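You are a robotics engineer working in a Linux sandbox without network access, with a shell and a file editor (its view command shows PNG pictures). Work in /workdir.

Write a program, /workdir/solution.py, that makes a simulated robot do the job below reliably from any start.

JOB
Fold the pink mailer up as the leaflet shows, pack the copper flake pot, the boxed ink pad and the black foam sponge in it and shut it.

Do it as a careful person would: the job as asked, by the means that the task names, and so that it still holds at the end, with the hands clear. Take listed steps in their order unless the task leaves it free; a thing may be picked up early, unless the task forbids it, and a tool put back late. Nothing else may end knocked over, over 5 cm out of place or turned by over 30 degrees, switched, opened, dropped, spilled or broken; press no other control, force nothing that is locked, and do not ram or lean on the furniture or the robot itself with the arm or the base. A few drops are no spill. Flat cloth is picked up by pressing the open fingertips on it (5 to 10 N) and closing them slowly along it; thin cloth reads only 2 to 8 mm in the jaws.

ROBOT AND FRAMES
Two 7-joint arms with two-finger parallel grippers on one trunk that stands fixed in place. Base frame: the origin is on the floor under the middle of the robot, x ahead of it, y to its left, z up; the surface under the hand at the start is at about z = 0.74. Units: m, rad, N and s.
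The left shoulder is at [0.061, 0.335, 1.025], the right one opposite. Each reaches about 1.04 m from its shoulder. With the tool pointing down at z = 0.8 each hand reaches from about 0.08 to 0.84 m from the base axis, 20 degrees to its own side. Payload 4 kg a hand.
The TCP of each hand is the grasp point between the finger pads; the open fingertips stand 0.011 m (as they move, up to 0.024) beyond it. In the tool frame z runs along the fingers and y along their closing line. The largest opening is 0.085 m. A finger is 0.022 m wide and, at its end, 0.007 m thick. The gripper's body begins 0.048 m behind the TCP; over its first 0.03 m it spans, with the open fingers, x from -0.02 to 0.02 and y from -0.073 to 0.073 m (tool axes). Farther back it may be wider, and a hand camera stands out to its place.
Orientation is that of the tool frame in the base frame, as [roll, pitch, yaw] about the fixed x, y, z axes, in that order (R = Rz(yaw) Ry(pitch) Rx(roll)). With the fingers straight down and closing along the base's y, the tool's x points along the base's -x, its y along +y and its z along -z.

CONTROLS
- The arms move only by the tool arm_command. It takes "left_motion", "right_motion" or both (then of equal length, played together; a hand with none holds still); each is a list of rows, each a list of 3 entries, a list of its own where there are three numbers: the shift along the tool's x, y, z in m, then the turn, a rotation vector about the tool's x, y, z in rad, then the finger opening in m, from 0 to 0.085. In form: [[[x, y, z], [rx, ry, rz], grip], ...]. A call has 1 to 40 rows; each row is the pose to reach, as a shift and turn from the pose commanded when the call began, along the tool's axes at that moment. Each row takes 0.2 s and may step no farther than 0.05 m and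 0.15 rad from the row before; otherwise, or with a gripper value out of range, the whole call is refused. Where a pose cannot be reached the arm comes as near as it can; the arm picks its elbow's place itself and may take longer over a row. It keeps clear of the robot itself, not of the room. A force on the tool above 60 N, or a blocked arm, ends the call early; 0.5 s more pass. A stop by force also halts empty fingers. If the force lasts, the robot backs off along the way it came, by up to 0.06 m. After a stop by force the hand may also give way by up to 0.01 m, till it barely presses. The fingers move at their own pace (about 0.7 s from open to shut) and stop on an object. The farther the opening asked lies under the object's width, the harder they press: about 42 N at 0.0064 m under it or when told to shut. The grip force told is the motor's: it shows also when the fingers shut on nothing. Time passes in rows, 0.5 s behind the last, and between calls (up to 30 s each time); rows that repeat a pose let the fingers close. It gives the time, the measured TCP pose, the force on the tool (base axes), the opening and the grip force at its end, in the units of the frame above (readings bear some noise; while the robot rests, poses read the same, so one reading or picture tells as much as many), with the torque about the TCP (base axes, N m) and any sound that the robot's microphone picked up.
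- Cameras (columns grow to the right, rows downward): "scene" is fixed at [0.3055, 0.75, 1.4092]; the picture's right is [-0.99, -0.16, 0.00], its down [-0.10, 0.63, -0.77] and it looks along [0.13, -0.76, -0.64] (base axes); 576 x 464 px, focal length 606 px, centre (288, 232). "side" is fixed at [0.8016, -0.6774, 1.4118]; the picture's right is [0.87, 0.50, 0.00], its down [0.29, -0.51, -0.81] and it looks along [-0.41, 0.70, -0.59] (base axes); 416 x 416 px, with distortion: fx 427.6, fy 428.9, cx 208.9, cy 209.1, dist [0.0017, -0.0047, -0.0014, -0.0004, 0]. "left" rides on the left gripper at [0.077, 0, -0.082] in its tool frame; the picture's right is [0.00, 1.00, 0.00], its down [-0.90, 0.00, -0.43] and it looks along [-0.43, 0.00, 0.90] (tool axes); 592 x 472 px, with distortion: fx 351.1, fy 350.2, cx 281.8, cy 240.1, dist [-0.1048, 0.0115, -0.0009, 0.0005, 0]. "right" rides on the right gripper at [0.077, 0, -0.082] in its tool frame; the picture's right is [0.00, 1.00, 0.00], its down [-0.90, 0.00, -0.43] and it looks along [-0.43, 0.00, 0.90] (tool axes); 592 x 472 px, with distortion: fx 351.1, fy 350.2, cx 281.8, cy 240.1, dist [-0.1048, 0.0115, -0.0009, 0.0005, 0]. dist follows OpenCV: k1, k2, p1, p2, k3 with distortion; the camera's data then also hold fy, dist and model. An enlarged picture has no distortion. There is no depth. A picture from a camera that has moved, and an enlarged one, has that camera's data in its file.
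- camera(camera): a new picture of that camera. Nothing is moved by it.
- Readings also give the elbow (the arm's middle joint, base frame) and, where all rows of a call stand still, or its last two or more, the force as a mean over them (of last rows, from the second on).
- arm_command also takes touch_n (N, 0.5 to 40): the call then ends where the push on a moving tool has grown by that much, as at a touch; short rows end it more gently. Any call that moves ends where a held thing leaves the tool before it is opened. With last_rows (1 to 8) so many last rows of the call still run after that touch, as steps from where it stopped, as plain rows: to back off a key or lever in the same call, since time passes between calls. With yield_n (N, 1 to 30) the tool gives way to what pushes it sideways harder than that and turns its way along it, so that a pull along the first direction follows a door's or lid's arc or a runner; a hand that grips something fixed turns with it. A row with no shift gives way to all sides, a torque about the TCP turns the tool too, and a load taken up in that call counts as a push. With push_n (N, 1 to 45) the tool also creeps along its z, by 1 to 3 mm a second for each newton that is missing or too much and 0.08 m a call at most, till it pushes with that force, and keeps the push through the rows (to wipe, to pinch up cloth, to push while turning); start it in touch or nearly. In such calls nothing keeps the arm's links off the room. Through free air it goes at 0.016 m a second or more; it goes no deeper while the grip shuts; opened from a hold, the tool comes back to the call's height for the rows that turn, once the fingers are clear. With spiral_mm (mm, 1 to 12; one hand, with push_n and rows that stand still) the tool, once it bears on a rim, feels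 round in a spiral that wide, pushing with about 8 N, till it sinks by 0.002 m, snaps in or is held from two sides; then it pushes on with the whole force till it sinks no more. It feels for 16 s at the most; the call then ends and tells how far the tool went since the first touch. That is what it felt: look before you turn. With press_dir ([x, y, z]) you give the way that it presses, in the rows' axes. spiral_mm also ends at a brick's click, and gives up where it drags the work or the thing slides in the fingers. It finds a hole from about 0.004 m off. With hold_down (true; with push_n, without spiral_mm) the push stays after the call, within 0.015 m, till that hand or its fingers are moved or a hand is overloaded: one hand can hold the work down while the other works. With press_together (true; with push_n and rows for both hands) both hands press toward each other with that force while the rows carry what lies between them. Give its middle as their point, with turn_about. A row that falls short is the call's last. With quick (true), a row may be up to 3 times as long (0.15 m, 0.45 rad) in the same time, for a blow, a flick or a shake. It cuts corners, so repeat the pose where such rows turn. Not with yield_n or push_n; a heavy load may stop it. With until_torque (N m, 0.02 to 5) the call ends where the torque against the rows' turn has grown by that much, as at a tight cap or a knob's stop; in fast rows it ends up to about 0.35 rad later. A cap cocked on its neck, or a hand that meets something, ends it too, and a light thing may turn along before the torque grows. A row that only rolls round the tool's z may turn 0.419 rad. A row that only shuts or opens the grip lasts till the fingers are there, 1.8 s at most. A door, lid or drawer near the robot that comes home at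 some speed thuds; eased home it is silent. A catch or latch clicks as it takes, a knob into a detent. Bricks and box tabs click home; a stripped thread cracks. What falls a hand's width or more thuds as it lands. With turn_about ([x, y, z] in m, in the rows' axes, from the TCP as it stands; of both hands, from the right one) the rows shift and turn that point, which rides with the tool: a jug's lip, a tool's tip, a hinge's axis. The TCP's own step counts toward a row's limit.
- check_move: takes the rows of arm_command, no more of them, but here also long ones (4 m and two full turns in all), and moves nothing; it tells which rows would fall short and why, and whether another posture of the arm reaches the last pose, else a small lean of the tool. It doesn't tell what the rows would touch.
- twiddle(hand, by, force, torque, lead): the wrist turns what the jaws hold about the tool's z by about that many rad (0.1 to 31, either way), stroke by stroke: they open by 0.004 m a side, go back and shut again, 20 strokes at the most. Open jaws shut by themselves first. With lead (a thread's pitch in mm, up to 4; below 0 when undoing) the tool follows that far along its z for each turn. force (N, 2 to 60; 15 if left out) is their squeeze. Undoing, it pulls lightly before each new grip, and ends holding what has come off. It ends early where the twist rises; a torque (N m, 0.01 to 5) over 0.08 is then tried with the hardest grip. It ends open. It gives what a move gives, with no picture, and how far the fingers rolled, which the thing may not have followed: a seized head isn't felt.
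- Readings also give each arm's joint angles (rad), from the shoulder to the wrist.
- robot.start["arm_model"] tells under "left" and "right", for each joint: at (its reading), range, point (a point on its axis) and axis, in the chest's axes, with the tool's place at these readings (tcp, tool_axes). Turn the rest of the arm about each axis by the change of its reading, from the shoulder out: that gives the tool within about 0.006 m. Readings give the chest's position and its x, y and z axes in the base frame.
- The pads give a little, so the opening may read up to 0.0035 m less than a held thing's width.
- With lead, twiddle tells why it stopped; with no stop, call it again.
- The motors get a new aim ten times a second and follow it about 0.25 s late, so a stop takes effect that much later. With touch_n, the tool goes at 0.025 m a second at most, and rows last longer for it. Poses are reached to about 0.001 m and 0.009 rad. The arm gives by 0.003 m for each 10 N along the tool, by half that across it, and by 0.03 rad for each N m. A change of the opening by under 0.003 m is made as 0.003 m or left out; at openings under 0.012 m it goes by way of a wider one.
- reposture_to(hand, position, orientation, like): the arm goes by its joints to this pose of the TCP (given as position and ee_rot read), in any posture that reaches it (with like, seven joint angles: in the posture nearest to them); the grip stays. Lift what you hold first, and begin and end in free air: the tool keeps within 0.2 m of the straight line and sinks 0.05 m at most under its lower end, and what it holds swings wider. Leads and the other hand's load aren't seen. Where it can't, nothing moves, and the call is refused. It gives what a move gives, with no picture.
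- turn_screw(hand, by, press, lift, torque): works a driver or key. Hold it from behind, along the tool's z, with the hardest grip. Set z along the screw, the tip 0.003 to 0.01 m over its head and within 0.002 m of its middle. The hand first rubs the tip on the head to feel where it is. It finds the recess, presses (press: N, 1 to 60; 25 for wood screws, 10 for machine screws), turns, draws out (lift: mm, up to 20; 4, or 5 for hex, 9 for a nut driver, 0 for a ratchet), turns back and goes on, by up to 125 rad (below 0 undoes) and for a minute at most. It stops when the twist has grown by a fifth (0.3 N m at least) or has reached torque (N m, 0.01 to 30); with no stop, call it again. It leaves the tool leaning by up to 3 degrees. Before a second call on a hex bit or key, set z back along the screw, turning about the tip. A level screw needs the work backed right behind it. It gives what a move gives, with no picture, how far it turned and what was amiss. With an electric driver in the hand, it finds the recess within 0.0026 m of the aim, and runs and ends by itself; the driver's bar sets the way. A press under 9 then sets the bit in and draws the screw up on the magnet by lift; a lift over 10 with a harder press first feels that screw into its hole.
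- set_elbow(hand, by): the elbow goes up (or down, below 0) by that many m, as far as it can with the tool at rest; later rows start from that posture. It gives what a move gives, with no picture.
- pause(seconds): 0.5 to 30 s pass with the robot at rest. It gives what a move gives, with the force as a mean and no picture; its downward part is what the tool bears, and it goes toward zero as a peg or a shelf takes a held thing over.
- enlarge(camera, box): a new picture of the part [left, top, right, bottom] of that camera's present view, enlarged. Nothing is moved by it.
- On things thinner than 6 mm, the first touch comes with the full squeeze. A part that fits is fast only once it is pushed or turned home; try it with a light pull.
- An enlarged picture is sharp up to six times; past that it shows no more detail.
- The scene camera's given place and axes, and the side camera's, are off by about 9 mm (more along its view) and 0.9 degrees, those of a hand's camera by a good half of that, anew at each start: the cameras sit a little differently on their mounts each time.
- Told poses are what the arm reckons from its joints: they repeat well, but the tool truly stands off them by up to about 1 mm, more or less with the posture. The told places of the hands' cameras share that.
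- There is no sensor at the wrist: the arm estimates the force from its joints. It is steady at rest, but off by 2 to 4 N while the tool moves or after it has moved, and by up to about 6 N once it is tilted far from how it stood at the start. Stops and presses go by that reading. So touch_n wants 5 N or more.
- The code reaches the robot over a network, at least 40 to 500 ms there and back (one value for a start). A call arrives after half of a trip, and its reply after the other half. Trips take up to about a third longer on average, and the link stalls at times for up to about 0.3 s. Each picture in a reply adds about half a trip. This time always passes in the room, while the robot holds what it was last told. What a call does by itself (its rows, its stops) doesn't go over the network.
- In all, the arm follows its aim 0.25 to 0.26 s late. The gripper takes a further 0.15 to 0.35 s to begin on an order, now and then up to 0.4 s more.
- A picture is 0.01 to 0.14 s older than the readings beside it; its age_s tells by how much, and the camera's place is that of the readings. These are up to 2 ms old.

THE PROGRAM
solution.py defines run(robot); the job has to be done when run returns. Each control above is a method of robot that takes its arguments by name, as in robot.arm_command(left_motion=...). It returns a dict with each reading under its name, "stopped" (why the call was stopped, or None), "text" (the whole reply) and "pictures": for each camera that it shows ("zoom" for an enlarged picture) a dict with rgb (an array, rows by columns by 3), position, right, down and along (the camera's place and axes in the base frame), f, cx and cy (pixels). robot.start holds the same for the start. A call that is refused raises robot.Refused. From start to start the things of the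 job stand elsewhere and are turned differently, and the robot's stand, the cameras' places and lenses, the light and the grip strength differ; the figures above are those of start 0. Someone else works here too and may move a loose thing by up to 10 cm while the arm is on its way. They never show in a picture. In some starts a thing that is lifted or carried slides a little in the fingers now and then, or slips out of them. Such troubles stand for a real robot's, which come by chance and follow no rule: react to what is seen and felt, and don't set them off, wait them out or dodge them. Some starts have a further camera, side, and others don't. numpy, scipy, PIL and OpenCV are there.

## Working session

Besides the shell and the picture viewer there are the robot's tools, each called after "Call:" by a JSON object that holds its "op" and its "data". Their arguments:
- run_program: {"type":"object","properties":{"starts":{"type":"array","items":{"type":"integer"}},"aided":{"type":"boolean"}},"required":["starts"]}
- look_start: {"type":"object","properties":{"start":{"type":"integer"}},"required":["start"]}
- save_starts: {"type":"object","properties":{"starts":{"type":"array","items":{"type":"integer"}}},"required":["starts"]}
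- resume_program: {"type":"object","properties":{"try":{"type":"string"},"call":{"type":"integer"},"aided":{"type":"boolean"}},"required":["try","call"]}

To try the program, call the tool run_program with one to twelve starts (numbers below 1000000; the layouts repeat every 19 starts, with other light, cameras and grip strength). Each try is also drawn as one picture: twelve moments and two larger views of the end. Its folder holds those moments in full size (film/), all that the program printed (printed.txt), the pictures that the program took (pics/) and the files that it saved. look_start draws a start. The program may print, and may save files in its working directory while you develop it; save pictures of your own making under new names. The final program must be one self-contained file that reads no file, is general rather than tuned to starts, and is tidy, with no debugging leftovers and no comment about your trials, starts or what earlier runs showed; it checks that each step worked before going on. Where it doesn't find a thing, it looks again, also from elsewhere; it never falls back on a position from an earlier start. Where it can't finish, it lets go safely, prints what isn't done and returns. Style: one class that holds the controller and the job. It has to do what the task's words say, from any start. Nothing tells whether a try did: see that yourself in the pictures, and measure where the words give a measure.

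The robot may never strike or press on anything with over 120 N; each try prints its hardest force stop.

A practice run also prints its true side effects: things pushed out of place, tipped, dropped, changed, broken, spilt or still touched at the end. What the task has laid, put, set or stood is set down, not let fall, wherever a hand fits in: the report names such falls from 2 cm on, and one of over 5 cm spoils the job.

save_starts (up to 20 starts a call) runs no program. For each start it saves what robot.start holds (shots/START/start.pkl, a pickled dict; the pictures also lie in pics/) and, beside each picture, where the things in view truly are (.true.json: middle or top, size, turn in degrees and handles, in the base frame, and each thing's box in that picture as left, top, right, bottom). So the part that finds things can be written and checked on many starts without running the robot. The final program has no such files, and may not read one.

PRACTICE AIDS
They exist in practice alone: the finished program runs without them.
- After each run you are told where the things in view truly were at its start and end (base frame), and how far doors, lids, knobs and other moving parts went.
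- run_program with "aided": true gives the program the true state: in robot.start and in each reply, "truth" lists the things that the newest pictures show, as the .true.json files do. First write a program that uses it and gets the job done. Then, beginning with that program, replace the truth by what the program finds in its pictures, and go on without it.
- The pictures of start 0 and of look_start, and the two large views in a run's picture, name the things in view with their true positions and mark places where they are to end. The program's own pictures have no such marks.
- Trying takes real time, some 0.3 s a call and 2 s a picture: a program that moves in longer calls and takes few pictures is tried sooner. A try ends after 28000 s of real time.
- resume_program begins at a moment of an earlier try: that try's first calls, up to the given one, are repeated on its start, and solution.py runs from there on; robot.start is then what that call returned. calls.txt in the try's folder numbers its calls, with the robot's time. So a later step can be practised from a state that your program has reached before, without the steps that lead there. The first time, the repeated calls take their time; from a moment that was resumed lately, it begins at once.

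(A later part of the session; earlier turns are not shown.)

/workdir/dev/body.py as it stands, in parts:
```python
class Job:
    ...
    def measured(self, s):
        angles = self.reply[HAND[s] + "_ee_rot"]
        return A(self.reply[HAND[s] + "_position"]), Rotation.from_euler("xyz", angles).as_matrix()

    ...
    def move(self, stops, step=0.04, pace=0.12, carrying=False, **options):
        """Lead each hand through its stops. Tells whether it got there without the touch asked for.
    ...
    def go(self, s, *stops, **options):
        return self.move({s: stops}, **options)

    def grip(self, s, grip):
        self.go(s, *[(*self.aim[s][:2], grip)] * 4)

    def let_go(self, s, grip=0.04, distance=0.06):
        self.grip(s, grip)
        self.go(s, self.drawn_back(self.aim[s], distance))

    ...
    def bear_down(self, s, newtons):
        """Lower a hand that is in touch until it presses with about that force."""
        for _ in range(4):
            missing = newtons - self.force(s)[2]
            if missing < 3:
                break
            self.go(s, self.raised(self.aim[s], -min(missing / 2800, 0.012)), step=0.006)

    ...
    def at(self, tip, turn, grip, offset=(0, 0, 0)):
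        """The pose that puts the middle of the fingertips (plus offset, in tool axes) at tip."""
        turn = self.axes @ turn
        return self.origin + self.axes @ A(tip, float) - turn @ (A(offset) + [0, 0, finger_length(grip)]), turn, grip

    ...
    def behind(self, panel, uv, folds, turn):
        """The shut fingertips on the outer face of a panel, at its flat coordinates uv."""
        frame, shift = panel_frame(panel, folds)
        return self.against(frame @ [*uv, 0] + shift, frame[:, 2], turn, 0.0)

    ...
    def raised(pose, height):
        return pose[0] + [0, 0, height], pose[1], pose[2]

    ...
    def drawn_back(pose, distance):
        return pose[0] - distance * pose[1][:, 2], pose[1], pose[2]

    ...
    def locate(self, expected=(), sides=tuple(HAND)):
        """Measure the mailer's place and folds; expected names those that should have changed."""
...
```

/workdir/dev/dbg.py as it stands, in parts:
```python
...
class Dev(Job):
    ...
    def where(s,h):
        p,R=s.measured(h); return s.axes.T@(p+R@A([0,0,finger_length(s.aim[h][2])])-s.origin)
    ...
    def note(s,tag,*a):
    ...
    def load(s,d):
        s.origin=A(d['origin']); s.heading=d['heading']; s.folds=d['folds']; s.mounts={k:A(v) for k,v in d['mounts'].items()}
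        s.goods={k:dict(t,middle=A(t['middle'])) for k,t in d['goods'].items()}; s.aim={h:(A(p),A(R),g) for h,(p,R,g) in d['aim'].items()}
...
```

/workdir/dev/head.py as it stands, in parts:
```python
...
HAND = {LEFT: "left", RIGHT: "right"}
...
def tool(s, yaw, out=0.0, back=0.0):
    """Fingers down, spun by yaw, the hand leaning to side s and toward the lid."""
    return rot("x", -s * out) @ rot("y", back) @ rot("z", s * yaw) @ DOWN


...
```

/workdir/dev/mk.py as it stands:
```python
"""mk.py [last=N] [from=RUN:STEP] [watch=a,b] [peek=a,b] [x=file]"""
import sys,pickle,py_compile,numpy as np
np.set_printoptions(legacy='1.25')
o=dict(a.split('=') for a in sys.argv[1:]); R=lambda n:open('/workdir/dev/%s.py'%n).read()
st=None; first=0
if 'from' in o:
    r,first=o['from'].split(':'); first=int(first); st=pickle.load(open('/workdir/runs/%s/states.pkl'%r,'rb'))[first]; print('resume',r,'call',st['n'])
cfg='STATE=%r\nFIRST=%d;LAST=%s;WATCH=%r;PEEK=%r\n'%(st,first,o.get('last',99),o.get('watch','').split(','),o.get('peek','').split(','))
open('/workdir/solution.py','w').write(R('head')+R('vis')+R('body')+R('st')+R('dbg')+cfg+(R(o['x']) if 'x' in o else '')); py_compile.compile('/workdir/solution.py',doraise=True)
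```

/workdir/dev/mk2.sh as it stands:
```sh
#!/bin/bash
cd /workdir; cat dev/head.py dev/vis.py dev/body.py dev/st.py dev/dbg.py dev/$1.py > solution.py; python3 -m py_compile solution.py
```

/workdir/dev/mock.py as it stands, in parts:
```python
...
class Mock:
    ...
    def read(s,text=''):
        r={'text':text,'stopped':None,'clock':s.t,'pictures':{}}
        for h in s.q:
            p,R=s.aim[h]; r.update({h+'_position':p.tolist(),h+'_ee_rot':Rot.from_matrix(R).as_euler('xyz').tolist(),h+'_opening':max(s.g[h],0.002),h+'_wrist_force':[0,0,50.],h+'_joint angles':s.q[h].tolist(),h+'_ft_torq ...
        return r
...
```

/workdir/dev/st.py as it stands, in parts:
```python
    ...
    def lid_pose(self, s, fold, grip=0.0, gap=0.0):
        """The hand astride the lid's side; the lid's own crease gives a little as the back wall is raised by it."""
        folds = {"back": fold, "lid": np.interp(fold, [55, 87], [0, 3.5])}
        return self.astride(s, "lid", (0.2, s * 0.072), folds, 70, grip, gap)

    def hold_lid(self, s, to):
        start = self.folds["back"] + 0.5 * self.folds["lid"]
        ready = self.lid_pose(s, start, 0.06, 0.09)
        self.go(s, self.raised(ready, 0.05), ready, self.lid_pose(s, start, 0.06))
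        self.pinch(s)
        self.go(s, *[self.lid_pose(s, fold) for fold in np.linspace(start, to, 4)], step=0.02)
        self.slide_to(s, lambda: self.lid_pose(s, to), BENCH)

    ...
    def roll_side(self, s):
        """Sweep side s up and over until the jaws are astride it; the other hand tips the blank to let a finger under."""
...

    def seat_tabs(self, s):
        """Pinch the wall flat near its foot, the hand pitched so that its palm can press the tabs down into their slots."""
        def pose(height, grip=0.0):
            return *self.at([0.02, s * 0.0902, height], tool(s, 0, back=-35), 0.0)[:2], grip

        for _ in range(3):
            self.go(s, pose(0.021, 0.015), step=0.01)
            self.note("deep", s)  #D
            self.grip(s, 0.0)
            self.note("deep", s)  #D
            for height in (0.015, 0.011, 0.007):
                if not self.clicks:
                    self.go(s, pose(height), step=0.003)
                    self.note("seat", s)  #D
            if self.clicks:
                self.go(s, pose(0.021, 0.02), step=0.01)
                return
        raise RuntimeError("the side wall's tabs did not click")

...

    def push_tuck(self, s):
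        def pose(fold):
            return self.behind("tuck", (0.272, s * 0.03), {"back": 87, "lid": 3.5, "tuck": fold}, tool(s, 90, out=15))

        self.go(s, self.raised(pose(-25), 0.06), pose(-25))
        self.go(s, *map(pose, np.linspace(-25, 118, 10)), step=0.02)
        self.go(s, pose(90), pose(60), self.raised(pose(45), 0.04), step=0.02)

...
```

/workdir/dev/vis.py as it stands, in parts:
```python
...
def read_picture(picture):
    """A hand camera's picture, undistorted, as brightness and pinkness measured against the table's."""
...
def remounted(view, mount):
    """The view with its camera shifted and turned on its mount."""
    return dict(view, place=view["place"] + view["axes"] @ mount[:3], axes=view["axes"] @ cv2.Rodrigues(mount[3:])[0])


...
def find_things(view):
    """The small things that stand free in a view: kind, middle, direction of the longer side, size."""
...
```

View /workdir/runs/049_start8/sheet0.jpg

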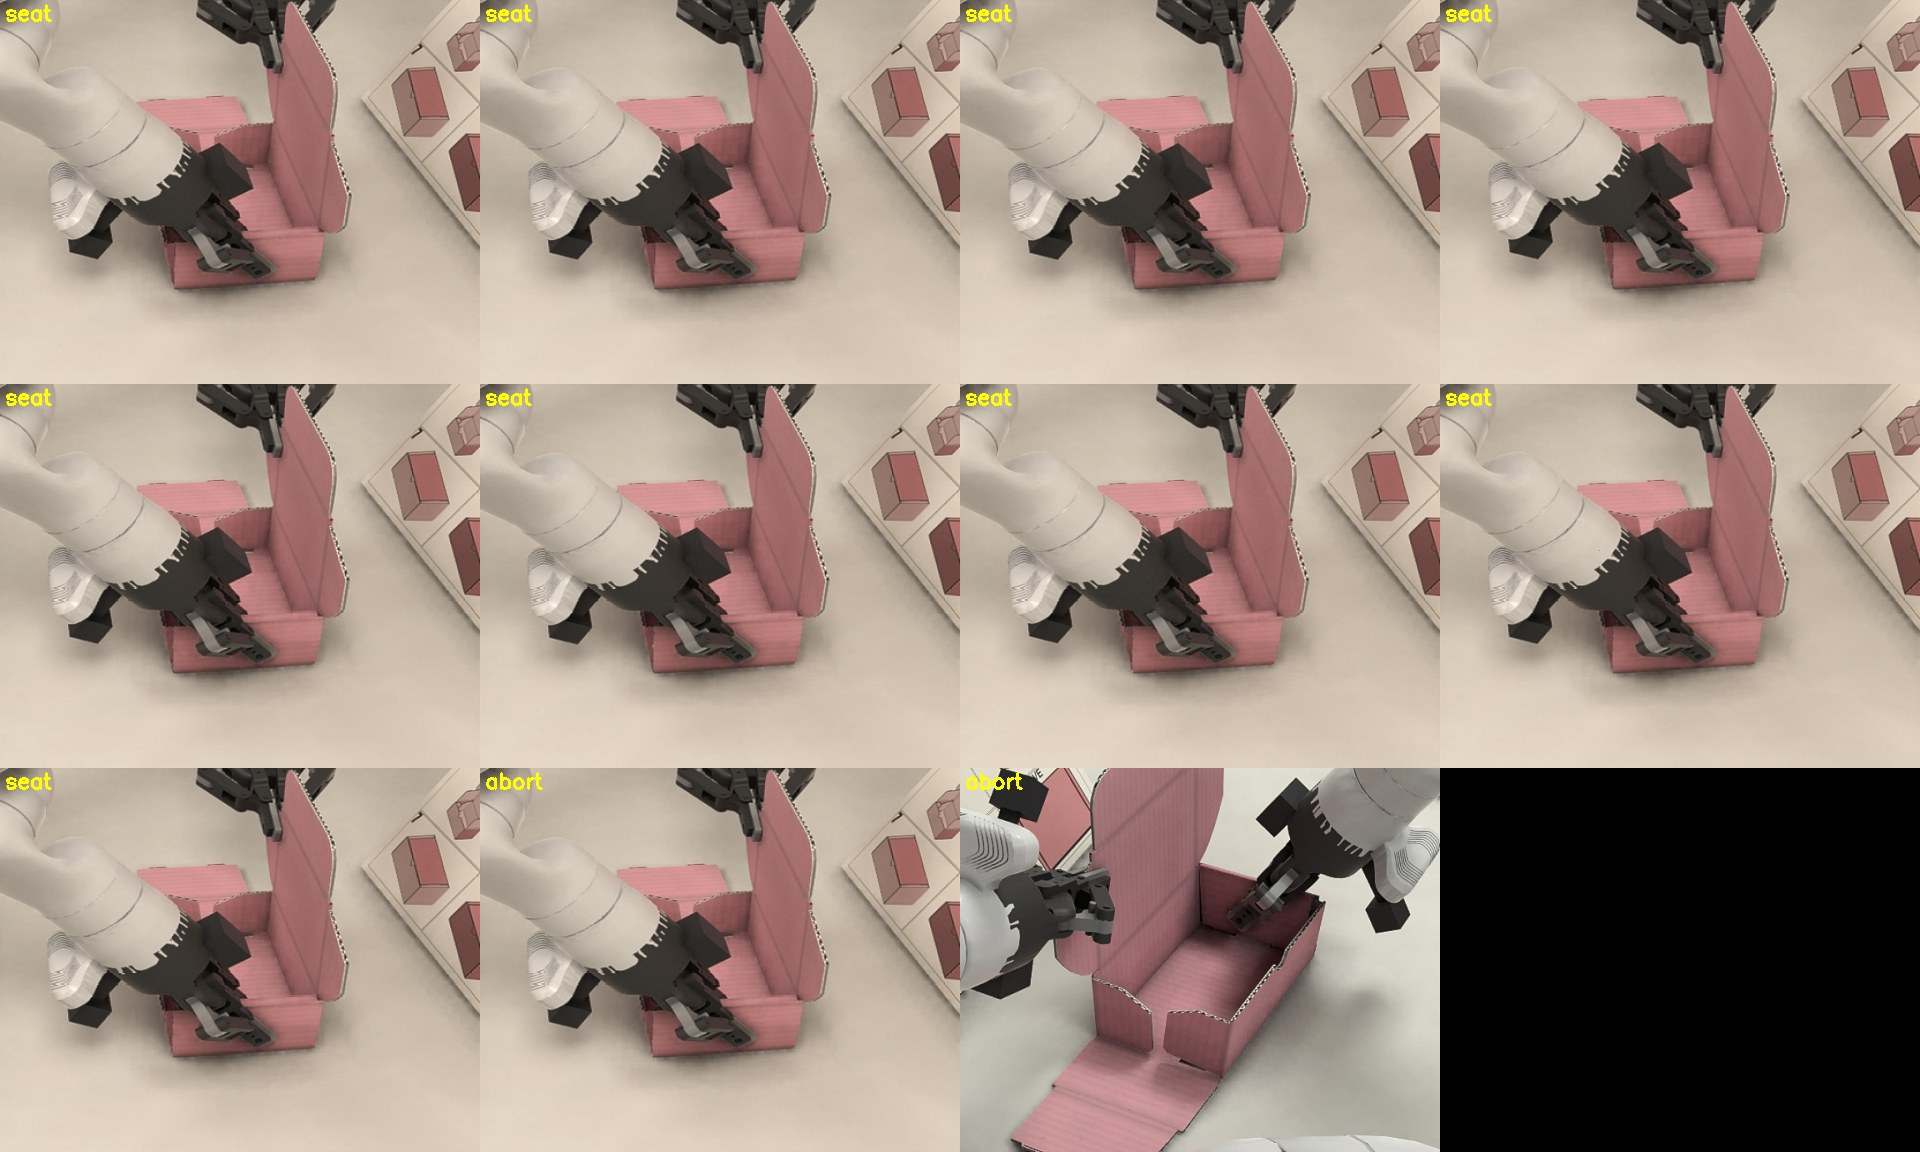

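```bash
cd /workdir
python3 - <<'E'
import re
p='dev/st.py'; t=open(p).read()
a=t.index('    def seat_tabs'); b=t.index('    def push_tuck')
t=t[:a]+'''    def clamp_pose(self, s, lean=0.0, grip=0.0):
        """The jaws deep astride a rolled side wall, rocked about the middle of their pads."""
        return *self.at([-0.012, s * 0.0902, 0.033], tool(s, 0, out=lean), 0.0, (0, 0, -0.019))[:2], grip

    def right_front(self, s):
        """Push the front wall upright, so that its clamped ear no longer props up the side wall's top."""
        def pose(fold):
            return self.behind("front", (-0.108, -s * 0.035), {"front": fold}, tool(s, 0, out=45, back=-10))

        ready = self.drawn_back(pose(65), 0.08)
        self.go(s, self.raised(ready, 0.08), ready, pose(65))
        self.go(s, pose(97), step=0.008)
        self.note("front")  #D
        self.go(s, pose(70), self.drawn_back(pose(65), 0.15))

    def seat_tabs(self, s):
        """Rock the clamping hand inward: that draws the inner wall down until its tabs click into their slots."""
        for lean in (-5, -9, -13, -17):
            if not self.clicks:
                self.go(s, self.clamp_pose(s, lean), pace=0.04)
                self.note("seat", s)  #D
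        if not self.clicks:
            raise RuntimeError("the side wall's tabs did not click")

    def fold_side(self, s):
        self.hold_lid(-s, 72)
        self.clicks = 0
        self.roll_side(s)
        self.move({s: [self.clamp_pose(s, grip=0.014)], -s: [self.lid_pose(-s, 91)]}, step=0.008)
        self.grip(s, 0.0)
        self.note("deep")  #D
        self.let_go(-s, distance=0.09)
        self.right_front(-s)
        self.seat_tabs(s)
        self.go(s, self.clamp_pose(s, grip=0.03))
        self.let_go(s, 0.03, 0.08)
        self.locate({"front": 87, "back": 87, ("outer", s): 90, ("top", s): 80, ("inner", s): 100})

'''+t[b:]
open(p,'w').write(t)
E
python3 dev/mk.py from=048_start8:11 peek=side180,deep,seat,wing,lid75,home watch=front,set
```

```text
resume 048_start8 call 188
```

Call:
{"op": "resume_program", "data": {"try": "048_start8", "call": 188, "aided": true}}

```text
start 8: the program ran to its end; ended at 527 s after 41 calls; force stops 0; side effects: order box right side is still touched; order box right inner is still touched; picture: runs/050_start8/film.png
truly, at the start (base frame, m): pink mailer middle [0.376, 0.015, 0.741], turned -89.0 degrees; copper flake pot middle [0.301, 0.36, 0.756], turned 168.0 degrees; pink mailer inside top [0.38, 0.015, 0.743], turned -89.0 degrees; boxed ink pad middle [0.312, -0.302, 0.751], turned -135.0 degrees; black foam sponge middle [0.442, -0.252, 0.749]; pink mailer right inner wall middle [0.381, -0.179, 0.741], turned to 0.0 degrees (shut 90.0, open 0.0); pink mailer right back ear middle [0.466, -0.098, 0.741], turned to 0.0 degrees (shut 90.0, open 0.0); pink mailer right wall top middle [0.38, -0.145, 0.741], turned to 0.0 degrees (shut 90.0, open 0.0); pink mailer right lid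 wing middle [0.554, -0.086, 0.741], turned to 0.0 degrees (shut 90.0, open 0.0); pink mailer right outer wall middle [0.379, -0.11, 0.741], turned to -0.0 degrees (shut 90.0, open 0.0); pink mailer left back ear middle [0.46, 0.132, 0.741], turned to 0.0 degrees (shut 90.0, open 0.0); pink mailer left wall top middle [0.372, 0.175, 0.741], turned to 0.0 degrees (shut 90.0, open 0.0); pink mailer left outer wall middle [0.373, 0.14, 0.741], turned to -0.0 degrees (shut 90.0, open 0.0); pink mailer left inner wall middle [0.371, 0.209, 0.741], turned to 0.0 degrees (shut 90.0, open 0.0); pink mailer right front ear middle [0.292, -0.102, 0.741], turned to -0.0 degrees (shut 90.0, open 0.0); pink mailer left lid wing middle [0.548, 0.125, 0.741], turned to 0.0 degrees (shut 90.0, open 0.0)
truly, at the end (base frame, m): pink mailer middle [0.489, -0.001, 0.745], turned -90.0 degrees; copper flake pot middle [0.3, 0.459, 0.756], turned 168.0 degrees; pink mailer inside top [0.493, -0.001, 0.747], turned -90.0 degrees; boxed ink pad middle [0.32, -0.4, 0.751], turned -135.0 degrees; black foam sponge middle [0.44, -0.441, 0.749]; pink mailer right inner wall middle [0.489, -0.087, 0.782], turned to 105.3 degrees (shut 90.0, open 0.0); pink mailer right outer wall middle [0.489, -0.093, 0.78], turned to 90.4 degrees (shut 90.0, open 0.0); pink mailer right front ear middle [0.458, -0.09, 0.778], turned to 89.9 degrees (shut 90.0, open 0.0); pink mailer right wall top middle [0.489, -0.088, 0.813], turned to 74.9 degrees (shut 90.0, open 0.0); pink mailer right back ear middle [0.521, -0.09, 0.78], turned to 90.0 degrees (shut 90.0, open 0.0); pink mailer front wall middle [0.433, 0.0, 0.776], turned to 91.2 degrees (shut 90.0, open 0.0); pink mailer right lid wing middle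 [0.549, -0.102, 0.867], turned to -0.6 degrees (shut 90.0, open 0.0); pink mailer back wall middle [0.546, 0.0, 0.777], turned to 87.8 degrees (shut 90.0, open 0.0); pink mailer lid middle [0.549, 0.003, 0.863], turned to 1.1 degrees (shut 90.0, open 0.0); pink mailer left front ear middle [0.458, 0.09, 0.771], turned to 89.5 degrees (shut 90.0, open 0.0); pink mailer left back ear middle [0.522, 0.09, 0.773], turned to 88.6 degrees (shut 90.0, open 0.0)
truly, parts that move: pink mailer right inner wall turns from 90 (shut) to 0 (open) degrees: 0 at the start, 0 to 111.2 on the way, 105.3 at the end; pink mailer right back ear turns from 90 (shut) to 0 (open) degrees: 0 at the start, 0 to 110.3 on the way, 90 at the end; pink mailer right wall top turns from 90 (shut) to 0 (open) degrees: 0 at the start, 0 to 74.9 on the way, 74.9 at the end; pink mailer right lid wing turns from 90 (shut) to 0 (open) degrees: 0 at the start, -0.6 to 0 on the way, -0.6 at the end; pink mailer right outer wall turns from 90 (shut) to 0 (open) degrees: -0 at the start, -0 to 92.8 on the way, 90.4 at the end; pink mailer left back ear turns from 90 (shut) to 0 (open) degrees: 0 at the start, 0 to 88.7 on the way, 88.6 at the end; pink mailer left wall top turns from 90 (shut) to 0 (open) degrees: 0 at the start, 0 to 1.7 on the way, 1.7 at the end; pink mailer left outer wall turns from 90 (shut) to 0 (open) degrees: -0 at the start, -0 to 4 on the way, 4 at the end
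11 fold_side[-1] #188 t=461
   side88 #196 l[99 73 139] e[0 1 0] F[1 1 4] g2.9 r[-12 -87 72] e[0 -1 0] F[0 -1 3] g57.6
   side180 #198 l[59 72 145] e[-0 0 0] F[1 0 4] g2.9 r[-11 -88 32] e[1 2 4] F[-2 3 5] g13.2
  #200 side180 B=85 F=82 Rbe=89 Rfe=90 Ri=103 Ro=90 Rt=71 lid=5 ('[-3 0 1]', 0, 0)
   deep #202 l[49 72 145] e[-0 -0 1] F[1 0 6] g3.1 r[-12 -91 14] e[-0 -0 0] F[-2 0 2] g9.1
  #204 deep B=88 F=82 Rbe=90 Rfe=90 Ri=111 Ro=90 Rt=69 lid=6 ('[-3 -1 2]', 0, 0)
   front #208 l[-67 -35 52] e[-4 -0 -2] F[-4 1 -1] g0.0 r[-8 -92 17] e[4 -2 3] F[6 -2 4] g9.6
  #211 front B=88 F=91 Lbe=89 Lfe=90 Rbe=90 Rfe=90 Ri=110 Ro=90 Rt=70 ('[2 -2 4]', -1, 1)
   seat #213 r[-11 -90 17] e[1 1 3] F[1 -1 5] g9.6
  #215 seat B=88 F=91 Lfe=90 Rbe=90 Rfe=90 Ri=110 Ro=90 Rt=70 ('[-2 -1 3]', 0, 1)
   seat #216 r[-11 -91 19] e[1 1 5] F[-2 -1 7] g12.0
  #218 seat B=88 F=91 Lbe=89 Lfe=90 Rbe=90 Rfe=90 Ri=108 Ro=90 Rt=72 ('[-2 -1 4]', 0, 2)
   seat #219 r[-10 -92 20] e[2 1 6] F[-1 -2 9] g14.4
  #221 seat B=88 F=91 Lbe=89 Lfe=90 Rbe=90 Rfe=90 Ri=107 Ro=90 Rt=73 ('[-1 -1 5]', 0, 2)
   seat #222 r[-10 -93 21] e[2 1 7] F[1 -1 10] g17.3
  #224 seat B=88 F=91 Lbe=89 Lfe=90 Rbe=90 Rfe=90 Ri=106 Ro=90 Rt=75 ('[-1 -1 5]', 0, 2)
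ABORT the side wall's tabs did not click
  #227 abort B=88 F=91 Lbe=89 Lfe=90 Rbe=90 Rfe=90 Ri=105 Ro=90 Rt=75 ('[-1 -1 5]', 0, 2)
  #229 abort B=88 F=91 Lbe=89 Lfe=90 Rbe=90 Rfe=90 Ri=105 Ro=90 Rt=75 ('[-1 -1 5]', 0, 2)
```

```bash
cd /workdir
python3 - <<'E'
import re
p='dev/st.py'; t=open(p).read()
a=t.index('    def clamp_pose'); b=t.index('    def push_tuck')
t=t[:a]+'''    def clamp_pose(self, s, height, grip, pitch=35):
        """The jaws deep astride a rolled side wall, pitched so that the palm lies over its top."""
        return *self.at([0.01, s * 0.0902, height + 0.0156], tool(s, 0, back=-pitch), 0.0, (0, 0, -0.019))[:2], grip

    def right_front(self, s):
        """Push the front wall upright, so that its clamped ear no longer props up the side wall's top."""
        def pose(fold):
            return self.behind("front", (-0.108, -s * 0.012), {"front": fold}, tool(s, 0, out=52, back=-10))

        ready = self.drawn_back(pose(65), 0.08)
        self.go(s, self.raised(ready, 0.08), ready, pose(65))
        self.go(s, pose(96), step=0.008)
        self.note("front")  #D
        self.go(s, pose(70), self.drawn_back(pose(65), 0.15))

    def fold_side(self, s):
        self.hold_lid(-s, 72)
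        self.clicks = 0
        self.roll_side(s)
        self.move({s: [self.clamp_pose(s, 0.022, 0.015)], -s: [self.lid_pose(-s, 89)]}, step=0.008)
        self.go(s, self.clamp_pose(s, 0.008, 0.015), step=0.003, touch_n=8)
        self.note("front")  #D
        self.grip(s, 0.0085)
        print("grip force", self.reply[HAND[s] + "_grip_force"])  #D
        self.note("deep")  #D
        self.let_go(-s, distance=0.09)
        self.right_front(-s)
        for n in (15, 25, 35):
            if not self.clicks:
                self.bear_down(s, n)
                self.note("seat", s)  #D
        height = self.where(s)[2] - (self.measured(s)[0] - self.aim[s][0])[2]
        for pitch in (39, 43):
            if not self.clicks:
                self.go(s, self.clamp_pose(s, height, 0.0085, pitch), pace=0.03)
                self.note("seat", s)  #D
        if not self.clicks:
            raise RuntimeError("the side wall's tabs did not click")
        self.go(s, self.clamp_pose(s, 0.02, 0.03))
        self.let_go(s, 0.03, 0.08)
        self.locate({"front": 87, "back": 87, ("outer", s): 90, ("top", s): 80, ("inner", s): 100})

'''+t[b:]
open(p,'w').write(t)
E
python3 dev/mk.py from=048_start8:11 peek=side180,deep,seat,wing,lid75,home watch=front,set
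```

```text
resume 048_start8 call 188
```

Call:
{"op": "resume_program", "data": {"try": "048_start8", "call": 188, "aided": true}}

```text
start 8: the program ran to its end; ended at 650 s after 105 calls; force stops 0; side effects: none; picture: runs/051_start8/film.png
truly, at the start (base frame, m): pink mailer middle [0.376, 0.015, 0.741], turned -89.0 degrees; copper flake pot middle [0.301, 0.36, 0.756], turned 168.0 degrees; pink mailer inside top [0.38, 0.015, 0.743], turned -89.0 degrees; boxed ink pad middle [0.312, -0.302, 0.751], turned -135.0 degrees; black foam sponge middle [0.442, -0.252, 0.749]; pink mailer right inner wall middle [0.381, -0.179, 0.741], turned to 0.0 degrees (shut 90.0, open 0.0); pink mailer right back ear middle [0.466, -0.098, 0.741], turned to 0.0 degrees (shut 90.0, open 0.0); pink mailer right wall top middle [0.38, -0.145, 0.741], turned to 0.0 degrees (shut 90.0, open 0.0); pink mailer right lid wing middle [0.554, -0.086, 0.741], turned to 0.0 degrees (shut 90.0, open 0.0); pink mailer right outer wall middle [0.379, -0.11, 0.741], turned to -0.0 degrees (shut 90.0, open 0.0); pink mailer left back ear middle [0.46, 0.132, 0.741], turned to 0.0 degrees (shut 90.0, open 0.0); pink mailer left wall top middle [0.372, 0.175, 0.741], turned to 0.0 degrees (shut 90.0, open 0.0); pink mailer left outer wall middle [0.373, 0.14, 0.741], turned to -0.0 degrees (shut 90.0, open 0.0); pink mailer left inner wall middle [0.371, 0.209, 0.741], turned to 0.0 degrees (shut 90.0, open 0.0); pink mailer right front ear middle [0.292, -0.102, 0.741], turned to -0.0 degrees (shut 90.0, open 0.0); pink mailer left lid wing middle [0.548, 0.125, 0.741], turned to 0.0 degrees (shut 90.0, open 0.0)
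truly, at the end (base frame, m): pink mailer middle [0.516, -0.004, 0.741], turned -90.0 degrees; copper flake pot middle [0.3, 0.459, 0.756], turned 168.0 degrees; boxed ink pad middle [0.32, -0.4, 0.751], turned -135.0 degrees; black foam sponge middle [0.44, -0.441, 0.749]; pink mailer right lid wing middle [0.57, -0.109, 0.86], turned to -0.7 degrees (shut 90.0, open 0.0); pink mailer right wall top middle [0.516, -0.094, 0.805], turned to 81.2 degrees (shut 90.0, open 0.0); pink mailer right outer wall middle [0.516, -0.097, 0.773], turned to 89.6 degrees (shut 90.0, open 0.0); pink mailer right inner wall middle [0.516, -0.09, 0.775], turned to 98.1 degrees (shut 90.0, open 0.0); pink mailer right back ear middle [0.547, -0.094, 0.771], turned to 89.5 degrees (shut 90.0, open 0.0); pink mailer tuck flap middle [0.567, -0.004, 0.942], turned to 0.0 degrees (shut 90.0, open 0.0); pink mailer lid middle [0.57, -0.004, 0.859], turned to 1.0 degrees (shut 90.0, open 0.0); pink mailer left outer wall middle [0.517, 0.09, 0.773], turned to 89.6 degrees (shut 90.0, open 0.0); pink mailer left wall top middle [0.517, 0.086, 0.805], turned to 80.6 degrees (shut 90.0, open 0.0); pink mailer front wall middle [0.459, -0.004, 0.773], turned to 89.7 degrees (shut 90.0, open 0.0)
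truly, parts that move: pink mailer right inner wall turns from 90 (shut) to 0 (open) degrees: 0 at the start, 0 to 111.2 on the way, 98.1 at the end; pink mailer right back ear turns from 90 (shut) to 0 (open) degrees: 0 at the start, 0 to 110.3 on the way, 89.5 at the end; pink mailer right wall top turns from 90 (shut) to 0 (open) degrees: 0 at the start, 0 to 81.7 on the way, 81.2 at the end; pink mailer right lid wing turns from 90 (shut) to 0 (open) degrees: 0 at the start, -5.6 to 2.8 on the way, -0.7 at the end; pink mailer right outer wall turns from 90 (shut) to 0 (open) degrees: -0 at the start, -0 to 92.8 on the way, 89.6 at the end; pink mailer left back ear turns from 90 (shut) to 0 (open) degrees: 0 at the start, 0 to 90.2 on the way, 89.5 at the end; pink mailer left wall top turns from 90 (shut) to 0 (open) degrees: 0 at the start, 0 to 97.6 on the way, 80.6 at the end; pink mailer left outer wall turns from 90 (shut) to 0 (open) degrees: -0 at the start, -0 to 90.4 on the way, 89.6 at the end
 F[3 1 2] g3.1
  #248 front F=88 Lbe=90 Lfe=90 Li=84 Lo=90 Lt=82 Rt=81 Rw=-3 lid=3 ('[18 -1 2]', -4, 0)
grip force 16.2
   deep #249 l[17 87 33] e[-0 2 1] F[-2 2 4] g10.3 r[62 -77 145] e[1 -1 0] F[4 -1 2] g3.1
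  #251 deep F=88 Lbe=90 Lfe=90 Li=108 Lo=90 Lt=72 Rt=81 Rw=-3 lid=4 ('[19 -3 1]', -4, 0)
   front #255 l[17 86 34] e[1 0 1] F[1 -1 5] g9.6 r[-66 11 54] e[-3 -1 -0] F[-0 1 -0] g0.0
  #258 front B=91 F=88 Lbe=90 Lfe=90 Li=107 Lo=90 Lt=73 Rfe=90 Ri=98 Rt=81 ('[24 -5 3]', -1, 1)
   seat #261 l[17 85 33] e[0 -0 5] F[-1 0 14] g9.6
  #263 seat B=91 F=88 Lbe=90 Lfe=90 Li=104 Lo=90 Lt=77 Rfe=90 Rt=81 ('[24 -5 2]', -1, 1)
   >> 264 heard: click, click
   seat #267 l[19 85 24] e[2 -1 7] F[0 -0 18] g9.6
  #269 seat B=91 F=89 Lbe=90 Lfe=90 Li=100 Lo=90 Lt=80 Rfe=90 Rt=81 ('[25 -5 2]', -1, 1)
   locate #275 met 0.98 at[517 -4] -0 err[0.5 0.2] -0.3 B=91? Lo=90 Lt=80 Li=100 Rfe=94/90
13 pack['copper flake pot'] #276 t=628
   >> 280 left hand out of reach, approached as far as the arm can: row 1 (row 1: joint 4 at its end (1 is at the shoulder); short by 0.01 m
   >> 281 left hand out of reach, approached as far as the arm can: row 2 (row 2: joint 4 at its end (1 is at the shoulder); short by 0.007 
   >> 282 left hand out of reach, approached as far as the arm can: row 2 (row 2: joint 4 at its end (1 is at the shoulder); short by 0.008 
   >> 283 left hand out of reach, approached as far as the arm can: row 1 (row 1: joint 4 at its end (1 is at the shoulder); short by 0.005 
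   >> 284 left hand out of reach, approached as far as the arm can: row 1 (row 1: joint 4 at its end (1 is at the shoulder); short by 0.004 
   >> 285 left hand out of reach, approached as far as the arm can: row 1 (row 1: joint 4 at its end (1 is at the shoulder); short by 0.004 
   >> 286 left hand out of reach, approached as far as the arm can: row 1 (row 1: joint 4 at its end (1 is at the shoulder); short by 0.007 
   >> 287 left hand out of reach, approached as far as the arm can: row 1 (row 1: joint 4 at its end (1 is at the shoulder); short by 0.005 
   >> 288 left hand out of reach, approached as far as the arm can: row 1 (row 1: joint 4 at its end (1 is at the shoulder); short by 0.005 
ABORT out of reach, approached as far as the arm can: row 1 (row 1: joint 4 at its end (1 is at the shoulder); short by 0.005 m and 0.017 rad)
  #291 abort F=90 Lfe=90 Li=99 Lo=90 Lt=81 Ri=98 Ro=90 Rt=81 ('[-1 -0 1]', 0, 0)
  #293 abort F=90 Lfe=90 Li=99 Lo=90 Lt=81 Ri=98 Ro=90 Rt=81 ('[-1 -0 1]', 0, 0)
```

```bash
cd /workdir; head -42 runs/051_start8/printed.txt | cut -c1-170
```

```text
11 fold_side[-1] #188 t=461
   side88 #196 l[99 73 139] e[0 1 0] F[1 1 4] g2.9 r[-12 -87 72] e[0 -1 0] F[0 -1 3] g57.6
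   side180 #198 l[59 72 145] e[-0 0 0] F[1 -0 2] g2.9 r[-11 -88 32] e[1 2 4] F[-2 3 5] g13.2
  #200 side180 B=85 F=82 Rbe=89 Rfe=90 Ri=103 Ro=90 Rt=71 lid=5 ('[-3 0 1]', 0, 0)
   >> 202 stopped in row 5 (right hand): the force on the tool changed by as much as was asked; the commanded pose now lies on the row's lin
   front #202 l[55 71 146] e[0 0 0] F[2 -2 4] g3.1 r[21 -90 16] e[0 0 0] F[-3 1 3] g14.9
  #205 front B=89 F=82 Rbe=90 Rfe=90 Ri=105 Ro=90 Rt=70 lid=4 ('[2 -2 2]', 1, 0)
grip force 4.3
   deep #206 l[55 72 146] e[0 0 0] F[2 0 3] g3.1 r[21 -91 16] e[-0 -1 0] F[-2 1 3] g9.6
  #208 deep B=89 F=82 Rbe=90 Rfe=90 Ri=111 Ro=90 Rt=69 lid=3 ('[3 -1 2]', 1, 0)
   front #212 l[-64 -12 54] e[-0 0 -0] F[0 1 2] g0.0 r[21 -91 16] e[-0 -1 0] F[-1 1 3] g9.1
  #215 front B=82 F=91 Lbe=89 Lfe=90 Rbe=90 Rfe=90 Ri=111 Ro=90 Rt=69 ('[4 -1 2]', 0, 1)
   seat #218 r[21 -90 15] e[-0 -0 5] F[-4 -0 14] g9.6
  #220 seat B=82 F=88 Lbe=89 Lfe=90 Rbe=90 Rfe=90 Ri=109 Ro=90 Rt=71 ('[3 0 2]', 0, 0)
   >> 222 heard: click, click
   seat #222 r[21 -90 14] e[0 0 10] F[-6 -2 24] g9.6
  #224 seat B=87 F=87 Lbe=89 Lfe=90 Rbe=90 Rfe=90 Ri=99 Ro=90 Rt=82 ('[3 0 2]', 0, 0)
   locate #230 met 0.95 at[491 -3] 0 err[-1.0 0.2] 0.2 F=91? B=87? Lbe=94/89 Rfe=94/90 Ro=90 Rt=80 Ri=100/98
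12 fold_side[1] #231 t=542
   side88 #239 l[-13 87 73] e[-1 1 1] F[-0 6 5] g57.6 r[99 -75 140] e[0 -3 2] F[2 -3 2] g3.1
   side180 #241 l[-11 86 31] e[0 -4 3] F[2 -5 5] g19.9 r[58 -70 145] e[-1 2 -0] F[2 6 1] g3.1
  #243 side180 F=88 Lbe=89 Lfe=89 Li=64 Lo=89 Lt=97 Rt=81 lid=2 ('[1 1 1]', -1, 0)
   >> 245 stopped in row 4 (left hand): the force on the tool changed by as much as was asked; the commanded pose now lies on the row's line
   front #245 l[17 85 33] e[0 0 0] F[-1 -0 1] g18.7 r[61 -76 145] e[0 0 0] F[3 1 2] g3.1
  #248 front F=88 Lbe=90 Lfe=90 Li=84 Lo=90 Lt=82 Rt=81 Rw=-3 lid=3 ('[18 -1 2]', -4, 0)
grip force 16.2
   deep #249 l[17 87 33] e[-0 2 1] F[-2 2 4] g10.3 r[62 -77 145] e[1 -1 0] F[4 -1 2] g3.1
  #251 deep F=88 Lbe=90 Lfe=90 Li=108 Lo=90 Lt=72 Rt=81 Rw=-3 lid=4 ('[19 -3 1]', -4, 0)
   front #255 l[17 86 34] e[1 0 1] F[1 -1 5] g9.6 r[-66 11 54] e[-3 -1 -0] F[-0 1 -0] g0.0
  #258 front B=91 F=88 Lbe=90 Lfe=90 Li=107 Lo=90 Lt=73 Rfe=90 Ri=98 Rt=81 ('[24 -5 3]', -1, 1)
   seat #261 l[17 85 33] e[0 -0 5] F[-1 0 14] g9.6
  #263 seat B=91 F=88 Lbe=90 Lfe=90 Li=104 Lo=90 Lt=77 Rfe=90 Rt=81 ('[24 -5 2]', -1, 1)
   >> 264 heard: click, click
   seat #267 l[19 85 24] e[2 -1 7] F[0 -0 18] g9.6
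  #269 seat B=91 F=89 Lbe=90 Lfe=90 Li=100 Lo=90 Lt=80 Rfe=90 Rt=81 ('[25 -5 2]', -1, 1)
   locate #275 met 0.98 at[517 -4] -0 err[0.5 0.2] -0.3 B=91? Lo=90 Lt=80 Li=100 Rfe=94/90
13 pack['copper flake pot'] #276 t=628
   >> 280 left hand out of reach, approached as far as the arm can: row 1 (row 1: joint 4 at its end (1 is at the shoulder); short by 0.01 m
   >> 281 left hand out of reach, approached as far as the arm can: row 2 (row 2: joint 4 at its end (1 is at the shoulder); short by 0.007 
   >> 282 left hand out of reach, approached as far as the arm can: row 2 (row 2: joint 4 at its end (1 is at the shoulder); short by 0.008 
   >> 283 left hand out of reach, approached as far as the arm can: row 1 (row 1: joint 4 at its end (1 is at the shoulder); short by 0.005 
   >> 284 left hand out of reach, approached as far as the arm can: row 1 (row 1: joint 4 at its end (1 is at the shoulder); short by 0.004 
```

View /workdir/runs/051_start8/sheet0.jpg

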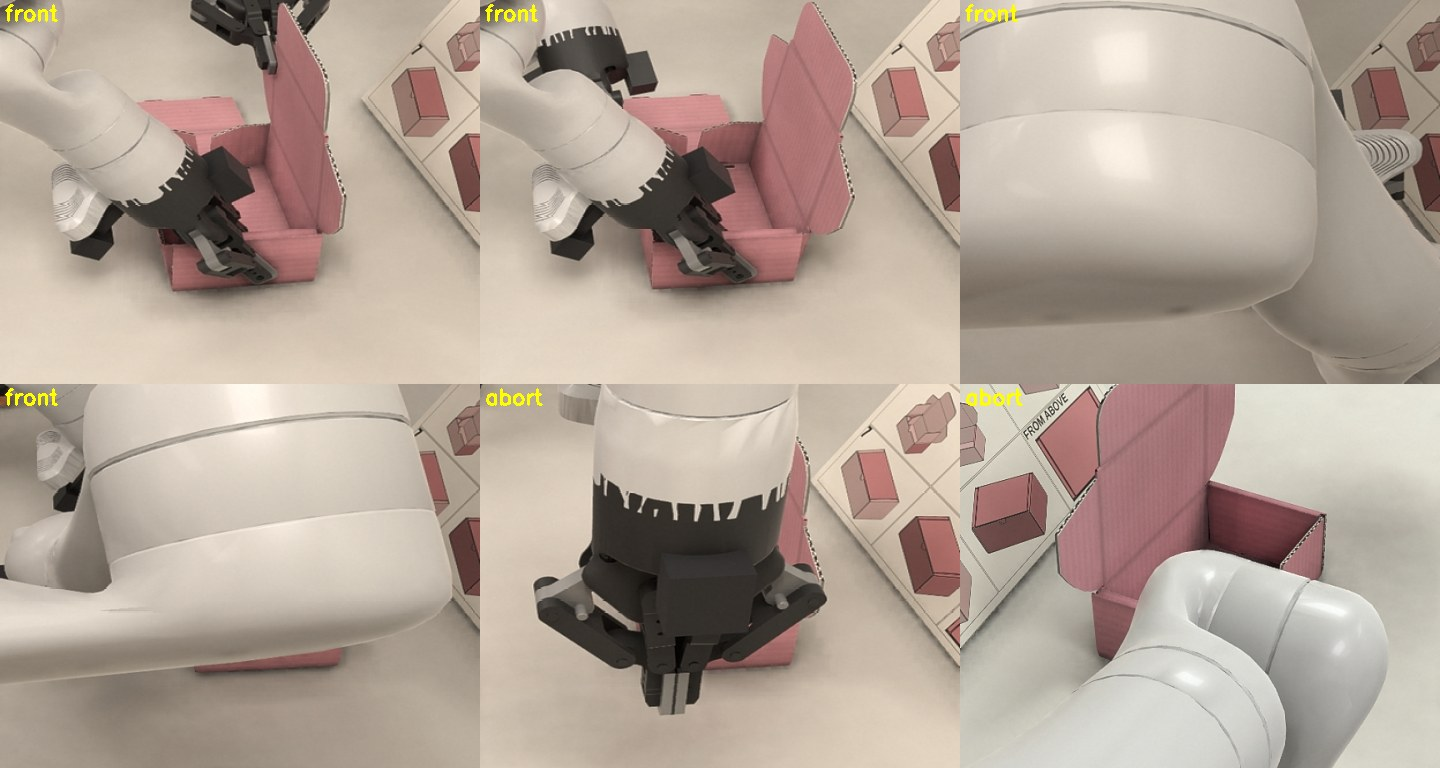

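```bash
cd /workdir
tail -n +42 runs/051_start8/printed.txt | head -3 | cut -c1-200; sed -n 274,283p runs/051_start8/calls.txt | cut -c1-260; sed -n 1,45p dev/mock.py; cat tmp/m6.py; grep -n "^def" dev/geo.py
```

```text
   >> 284 left hand out of reach, approached as far as the arm can: row 1 (row 1: joint 4 at its end (1 is at the shoulder); short by 0.004 
   >> 285 left hand out of reach, approached as far as the arm can: row 1 (row 1: joint 4 at its end (1 is at the shoulder); short by 0.004 
   >> 286 left hand out of reach, approached as far as the arm can: row 1 (row 1: joint 4 at its end (1 is at the shoulder); short by 0.007 
274 624.4 s camera
275 625.0 s camera
276 628.0 s arm_command
277 630.3 s arm_command
278 630.7 s camera
279 636.2 s arm_command
280 637.3 s arm_command
281 638.6 s arm_command
282 640.0 s arm_command
283 641.1 s arm_command
"""kinematic stand-in for the robot: reach checks only"""
import sys; sys.path[:0]=['/workdir','/workdir/dev']
import numpy as np, geo
from scipy.spatial.transform import Rotation as Rot
A=np.array; np.set_printoptions(suppress=True,linewidth=170)
class Refused(Exception): pass
class Mock:
    Refused=Refused
    def __init__(s,q=None,verbose=True):
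        s.q={h:A(geo.AM[h]['at'],float) for h in('left','right')} if q is None else {h:A(v,float) for h,v in q.items()}
        s.aim={h:geo.fk(h,s.q[h])[:2] for h in s.q}; s.g={h:0.085 for h in s.q}; s.t=0; s.n=0; s.bad=0; s.verbose=verbose; s.log=[]; s.start=s.read()
    def read(s,text=''):
        r={'text':text,'stopped':None,'clock':s.t,'pictures':{}}
        for h in s.q:
            p,R=s.aim[h]; r.update({h+'_position':p.tolist(),h+'_ee_rot':Rot.from_matrix(R).as_euler('xyz').tolist(),h+'_opening':max(s.g[h],0.002),h+'_wrist_force':[0,0,50.],h+'_joint angles':s.q[h].tolist(),h+'_ft_torque':[0,0,0]})
        return r
    def arm_command(s,left_motion=None,right_motion=None,**kw):
        s.n+=1; out=[]
        for h,m in(('left',left_motion),('right',right_motion)):
            if not m: continue
            p0,R0=s.aim[h]; worst=0; Q=[]
            for d,w,g in m:
                p=p0+R0@A(d); R=R0@Rot.from_rotvec(w).as_matrix(); s.q[h],e=geo.ik(h,s.q[h],p,R,8); worst=max(worst,e); Q.append(s.q[h]); s.g[h]=g
                s.log.append((s.n,h,p,R,g))
            s.aim[h]=(p,R); Q=np.degrees(Q); mar=np.minimum(Q-np.degrees(geo.LIM[:,0]),np.degrees(geo.LIM[:,1])-Q).min(0)
            s.bad+=worst>0.003
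            if s.verbose or worst>0.003: out.append('%s %s near:J%d %.0f |J6|min %.0f%s'%(h[0],Q[-1].round().astype(int),mar.argmin()+1,mar.min(),np.abs(Q[:,5]).min(),' SHORT %.3f'%worst if worst>0.003 else ''))
        s.t+=0.2*len(left_motion or right_motion)+0.7
        if out and s.verbose is not None:
            f=sys._getframe(1)
            while f.f_code.co_name in('move','go','grip','g'): f=f.f_back
            print(s.n,f.f_code.co_name,*out)
        return s.read()
    def reposture_to(s,hand,position,orientation,like):
        R=Rot.from_euler('xyz',orientation).as_matrix(); s.q[hand],e=geo.ik(hand,like,A(position),R,40,null=0); s.aim[hand]=(A(position),R); s.t+=3
        if s.verbose: print('reposture',hand,np.degrees(s.q[hand]).round(),round(e,3))
        return s.read()
    def pause(s,seconds): return s.read()
def job(x=0.48,y=0.0,heading=0,verbose=True):
    import solution as sol
    class J(sol.Job):
        def see(s,*a,**k): pass
        truth=rep=joints=see
    m=Mock(verbose=verbose); j=J(m); j.origin=A([x,y,0.74]); j.axes=geo.rz(heading); j.folds={'front':75,'back':69}
    return j,m,sol
import sys; sys.path[:0]=['/workdir/dev']; from mock import *
import solution as sol
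class J(sol.Job):
    def note(s,*a): pass
    def pinch(s,h): s.grip(h,0.0)
    def photograph(s,poses,via=False): s.move({h:s.way_out(h)*via+[p,p] for h,p in poses.items()}); return []
    def locate(s,expected=(),sides=(1,-1)):
        s.folds.update(expected); c=sol.mailer_corners(*s.origin[:2],s.heading,s.folds); mid=(c.min(0)+c.max(0))/2; mid[2]=0.77
        s.photograph({h:s.viewpoint(mid,sol.tool(h,90,out=38),0.42) for h in sides},True); s.park(*sides)
    def seat_tabs(s,h): pass
L=[(.384,-.021,-20),(.55,0,-11),(.559,.118,32),(.545,-.068,-15),(.531,0,-159),(.35,-.038,8),(.569,-.043,50),(.426,.098,-33),(.572,-.017,59),(.57,0,0),(.36,0,120),(.5,0,140),(.57,0,180),(.36,0,-90),(.57,.1,-90)]
if __name__=='__main__':
  for i,(x,y,h) in enumerate(L):
    m=Mock(verbose=False); j=J(m); j.origin=A([x,y,0.74]); j.heading=h; print(x,y,h); j.settle_arms()
    if i==0:
        for r in ((0.37,),(0.57,),(0.3,0.3,0.38),(0.65,0.3,0.38),(0.4,0.5,0.38),(0.6,0.5,0.38)): j.park(1,-1); j.overlook(*r)
    j.locate()
    for f,*a in j.steps()[2:(99 if i<2 else 6)]:
        if f.__name__!='pack': f(*a)
    print('   t',round(m.t),m.n)
7:def rx(a): return Rot.from_euler('x',a,degrees=True).as_matrix()
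8:def ry(a): return Rot.from_euler('y',a,degrees=True).as_matrix()
9:def rz(a): return Rot.from_euler('z',a,degrees=True).as_matrix()
11:def rod(a,t):
13:def fk(h,q):
20:def ik(h,q,p,R,n=30,null=0.1):
29:def tip(g): return float(np.interp(g,[0,.02,.04,.055,.07,.085],[.024,.024,.0224,.0199,.016,.0108]))
30:def boxpts(lo,hi,d=3.):
33:def bar(a,b,r,w):
37:def hand(g):
50:def rect(u0,u1,v0,v1): return [(u0,v0),(u1,v0),(u1,v1),(u0,v1)]
61:def frames(a):
71:def pdist(P,poly):
76:def clear(poses,a,lim=0.008):
91:def draw(poses,a,views=((0,90),(90,0),(0,0)),size=420,span=0.5,c=(0.03,0,0.08)):
103:def T(q,R,g,off=(0,0,0)): return (A(q,float)-R@(A([0,0,tip(g)])+A(off)),R,g)
105:def reach(h,path,o,q=None,verbose=False):
```

```bash
cd /workdir && grep -n "280\|279" runs/051_start8/printed.txt | cut -c1-400; python3 - <<'E'
import sys,pickle; sys.path[:0]=['/workdir','/workdir/dev']
import numpy as np, solution as S, cv2
pics,fits,mounts=pickle.load(open('runs/051_start8/pics.pkl','rb'))
n,cam,p,t=pics[-1]; print(n,cam,np.round(p['position'],3),np.round(p['along'],2),list(t))
p=dict(p); p['rgb']=cv2.imdecode(p['rgb'],1); cv2.imwrite('tmp/p.jpg',p['rgb'][:,:,::-1])
v=S.remounted(S.read_picture(p),mounts[1]); print(S.find_things(v))
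print(pickle.load(open('runs/051_start8/states.pkl','rb'))[13]['goods'])
E
sed -n 1,28p dev/geo.py
```

```text
38:   >> 280 left hand out of reach, approached as far as the arm can: row 1 (row 1: joint 4 at its end (1 is at the shoulder); short by 0.01 m
278 left [0.299 0.426 0.995] [-0.    0.36 -0.93] ['pink mailer', 'copper flake pot', 'pink mailer inside', 'boxed ink pad', 'black foam sponge', 'pink mailer right lid wing', 'pink mailer right wall top', 'pink mailer right outer wall', 'pink mailer right inner wall', 'pink mailer tuck flap', 'pink mailer lid', 'pink mailer front wall']
[{'kind': 'copper flake pot', 'middle': array([0.29913451, 0.46069318]), 'angle': 161.56521606445312, 'width': 0.039914876222610474, 'length': 0.04007779061794281}]
{'copper flake pot': {'kind': 'copper flake pot', 'middle': [0.3, 0.4600000000000001], 'angle': 165.96395111083984, 'width': 0.039981670677661896, 'length': 0.04010584205389023}, 'boxed ink pad': {'kind': 'boxed ink pad', 'middle': [0.32, -0.4], 'angle': 45.0, 'width': 0.03776157274842262, 'length': 0.038501985371112823}, 'black foam sponge': {'kind': 'black foam sponge', 'middle': [0.4400000000000001, -0.44000000000000006], 'angle': 95.9468445777893, 'width': 0.02574106492102146, 'length': 0.05261170119047165}}
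"""offline tools: arm IK, hand + mailer models, clearance, drawing"""
import numpy as np,pickle,cv2
from scipy.spatial.transform import Rotation as Rot
from scipy.spatial import cKDTree
from PIL import Image
A=np.array; D=np.diag([-1.,1,-1])
def rx(a): return Rot.from_euler('x',a,degrees=True).as_matrix()
def ry(a): return Rot.from_euler('y',a,degrees=True).as_matrix()
def rz(a): return Rot.from_euler('z',a,degrees=True).as_matrix()
_s=pickle.load(open('/workdir/shots/8/start.pkl','rb')); AM=_s['arm_model']; CH=A(_s['chest position'])
def rod(a,t):
    K=A([[0,-a[2],a[1]],[a[2],0,-a[0]],[-a[1],a[0],0]]); return np.eye(3)+np.sin(t)*K+(1-np.cos(t))*K@K
def fk(h,q):
    m=AM[h]; R=np.eye(3); t=CH.copy(); P=[];X=[]
    for i in range(7):
        p=A(m['point'][i]); a=A(m['axis'][i]); a=a/np.linalg.norm(a); P.append(R@p+t); X.append(R@a)
        Ri=rod(a,q[i]-m['at'][i]); t=t+R@(p-Ri@p); R=R@Ri
    return R@A(m['tcp'])+t,R@A(m['tool_axes']).T,A(P),A(X)
LIM=A(AM['left']['range'])
def ik(h,q,p,R,n=30,null=0.1):
    q=A(q,float); mid=LIM.mean(1); half=(LIM[:,1]-LIM[:,0])/2
    for it in range(n):
        pc,Rc,P,X=fk(h,q); e=np.r_[p-pc,0.3*Rot.from_matrix(R@Rc.T).as_rotvec()]
        J=np.vstack([np.cross(X,pc-P).T,0.3*X.T]); Ji=J.T@np.linalg.inv(J@J.T+1e-4*np.eye(6))
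        s=(q-mid)/half; dq=Ji@e+((np.eye(7)-Ji@J)@(-null*s**7) if it<n-4 else 0)
        dq*=min(1,0.2/np.abs(dq).max()); q=np.clip(q+dq,LIM[:,0],LIM[:,1])
    pc,Rc,P,X=fk(h,q)
    return q,np.linalg.norm(p-pc)+0.3*Rot.from_matrix(R@Rc.T).magnitude()
```

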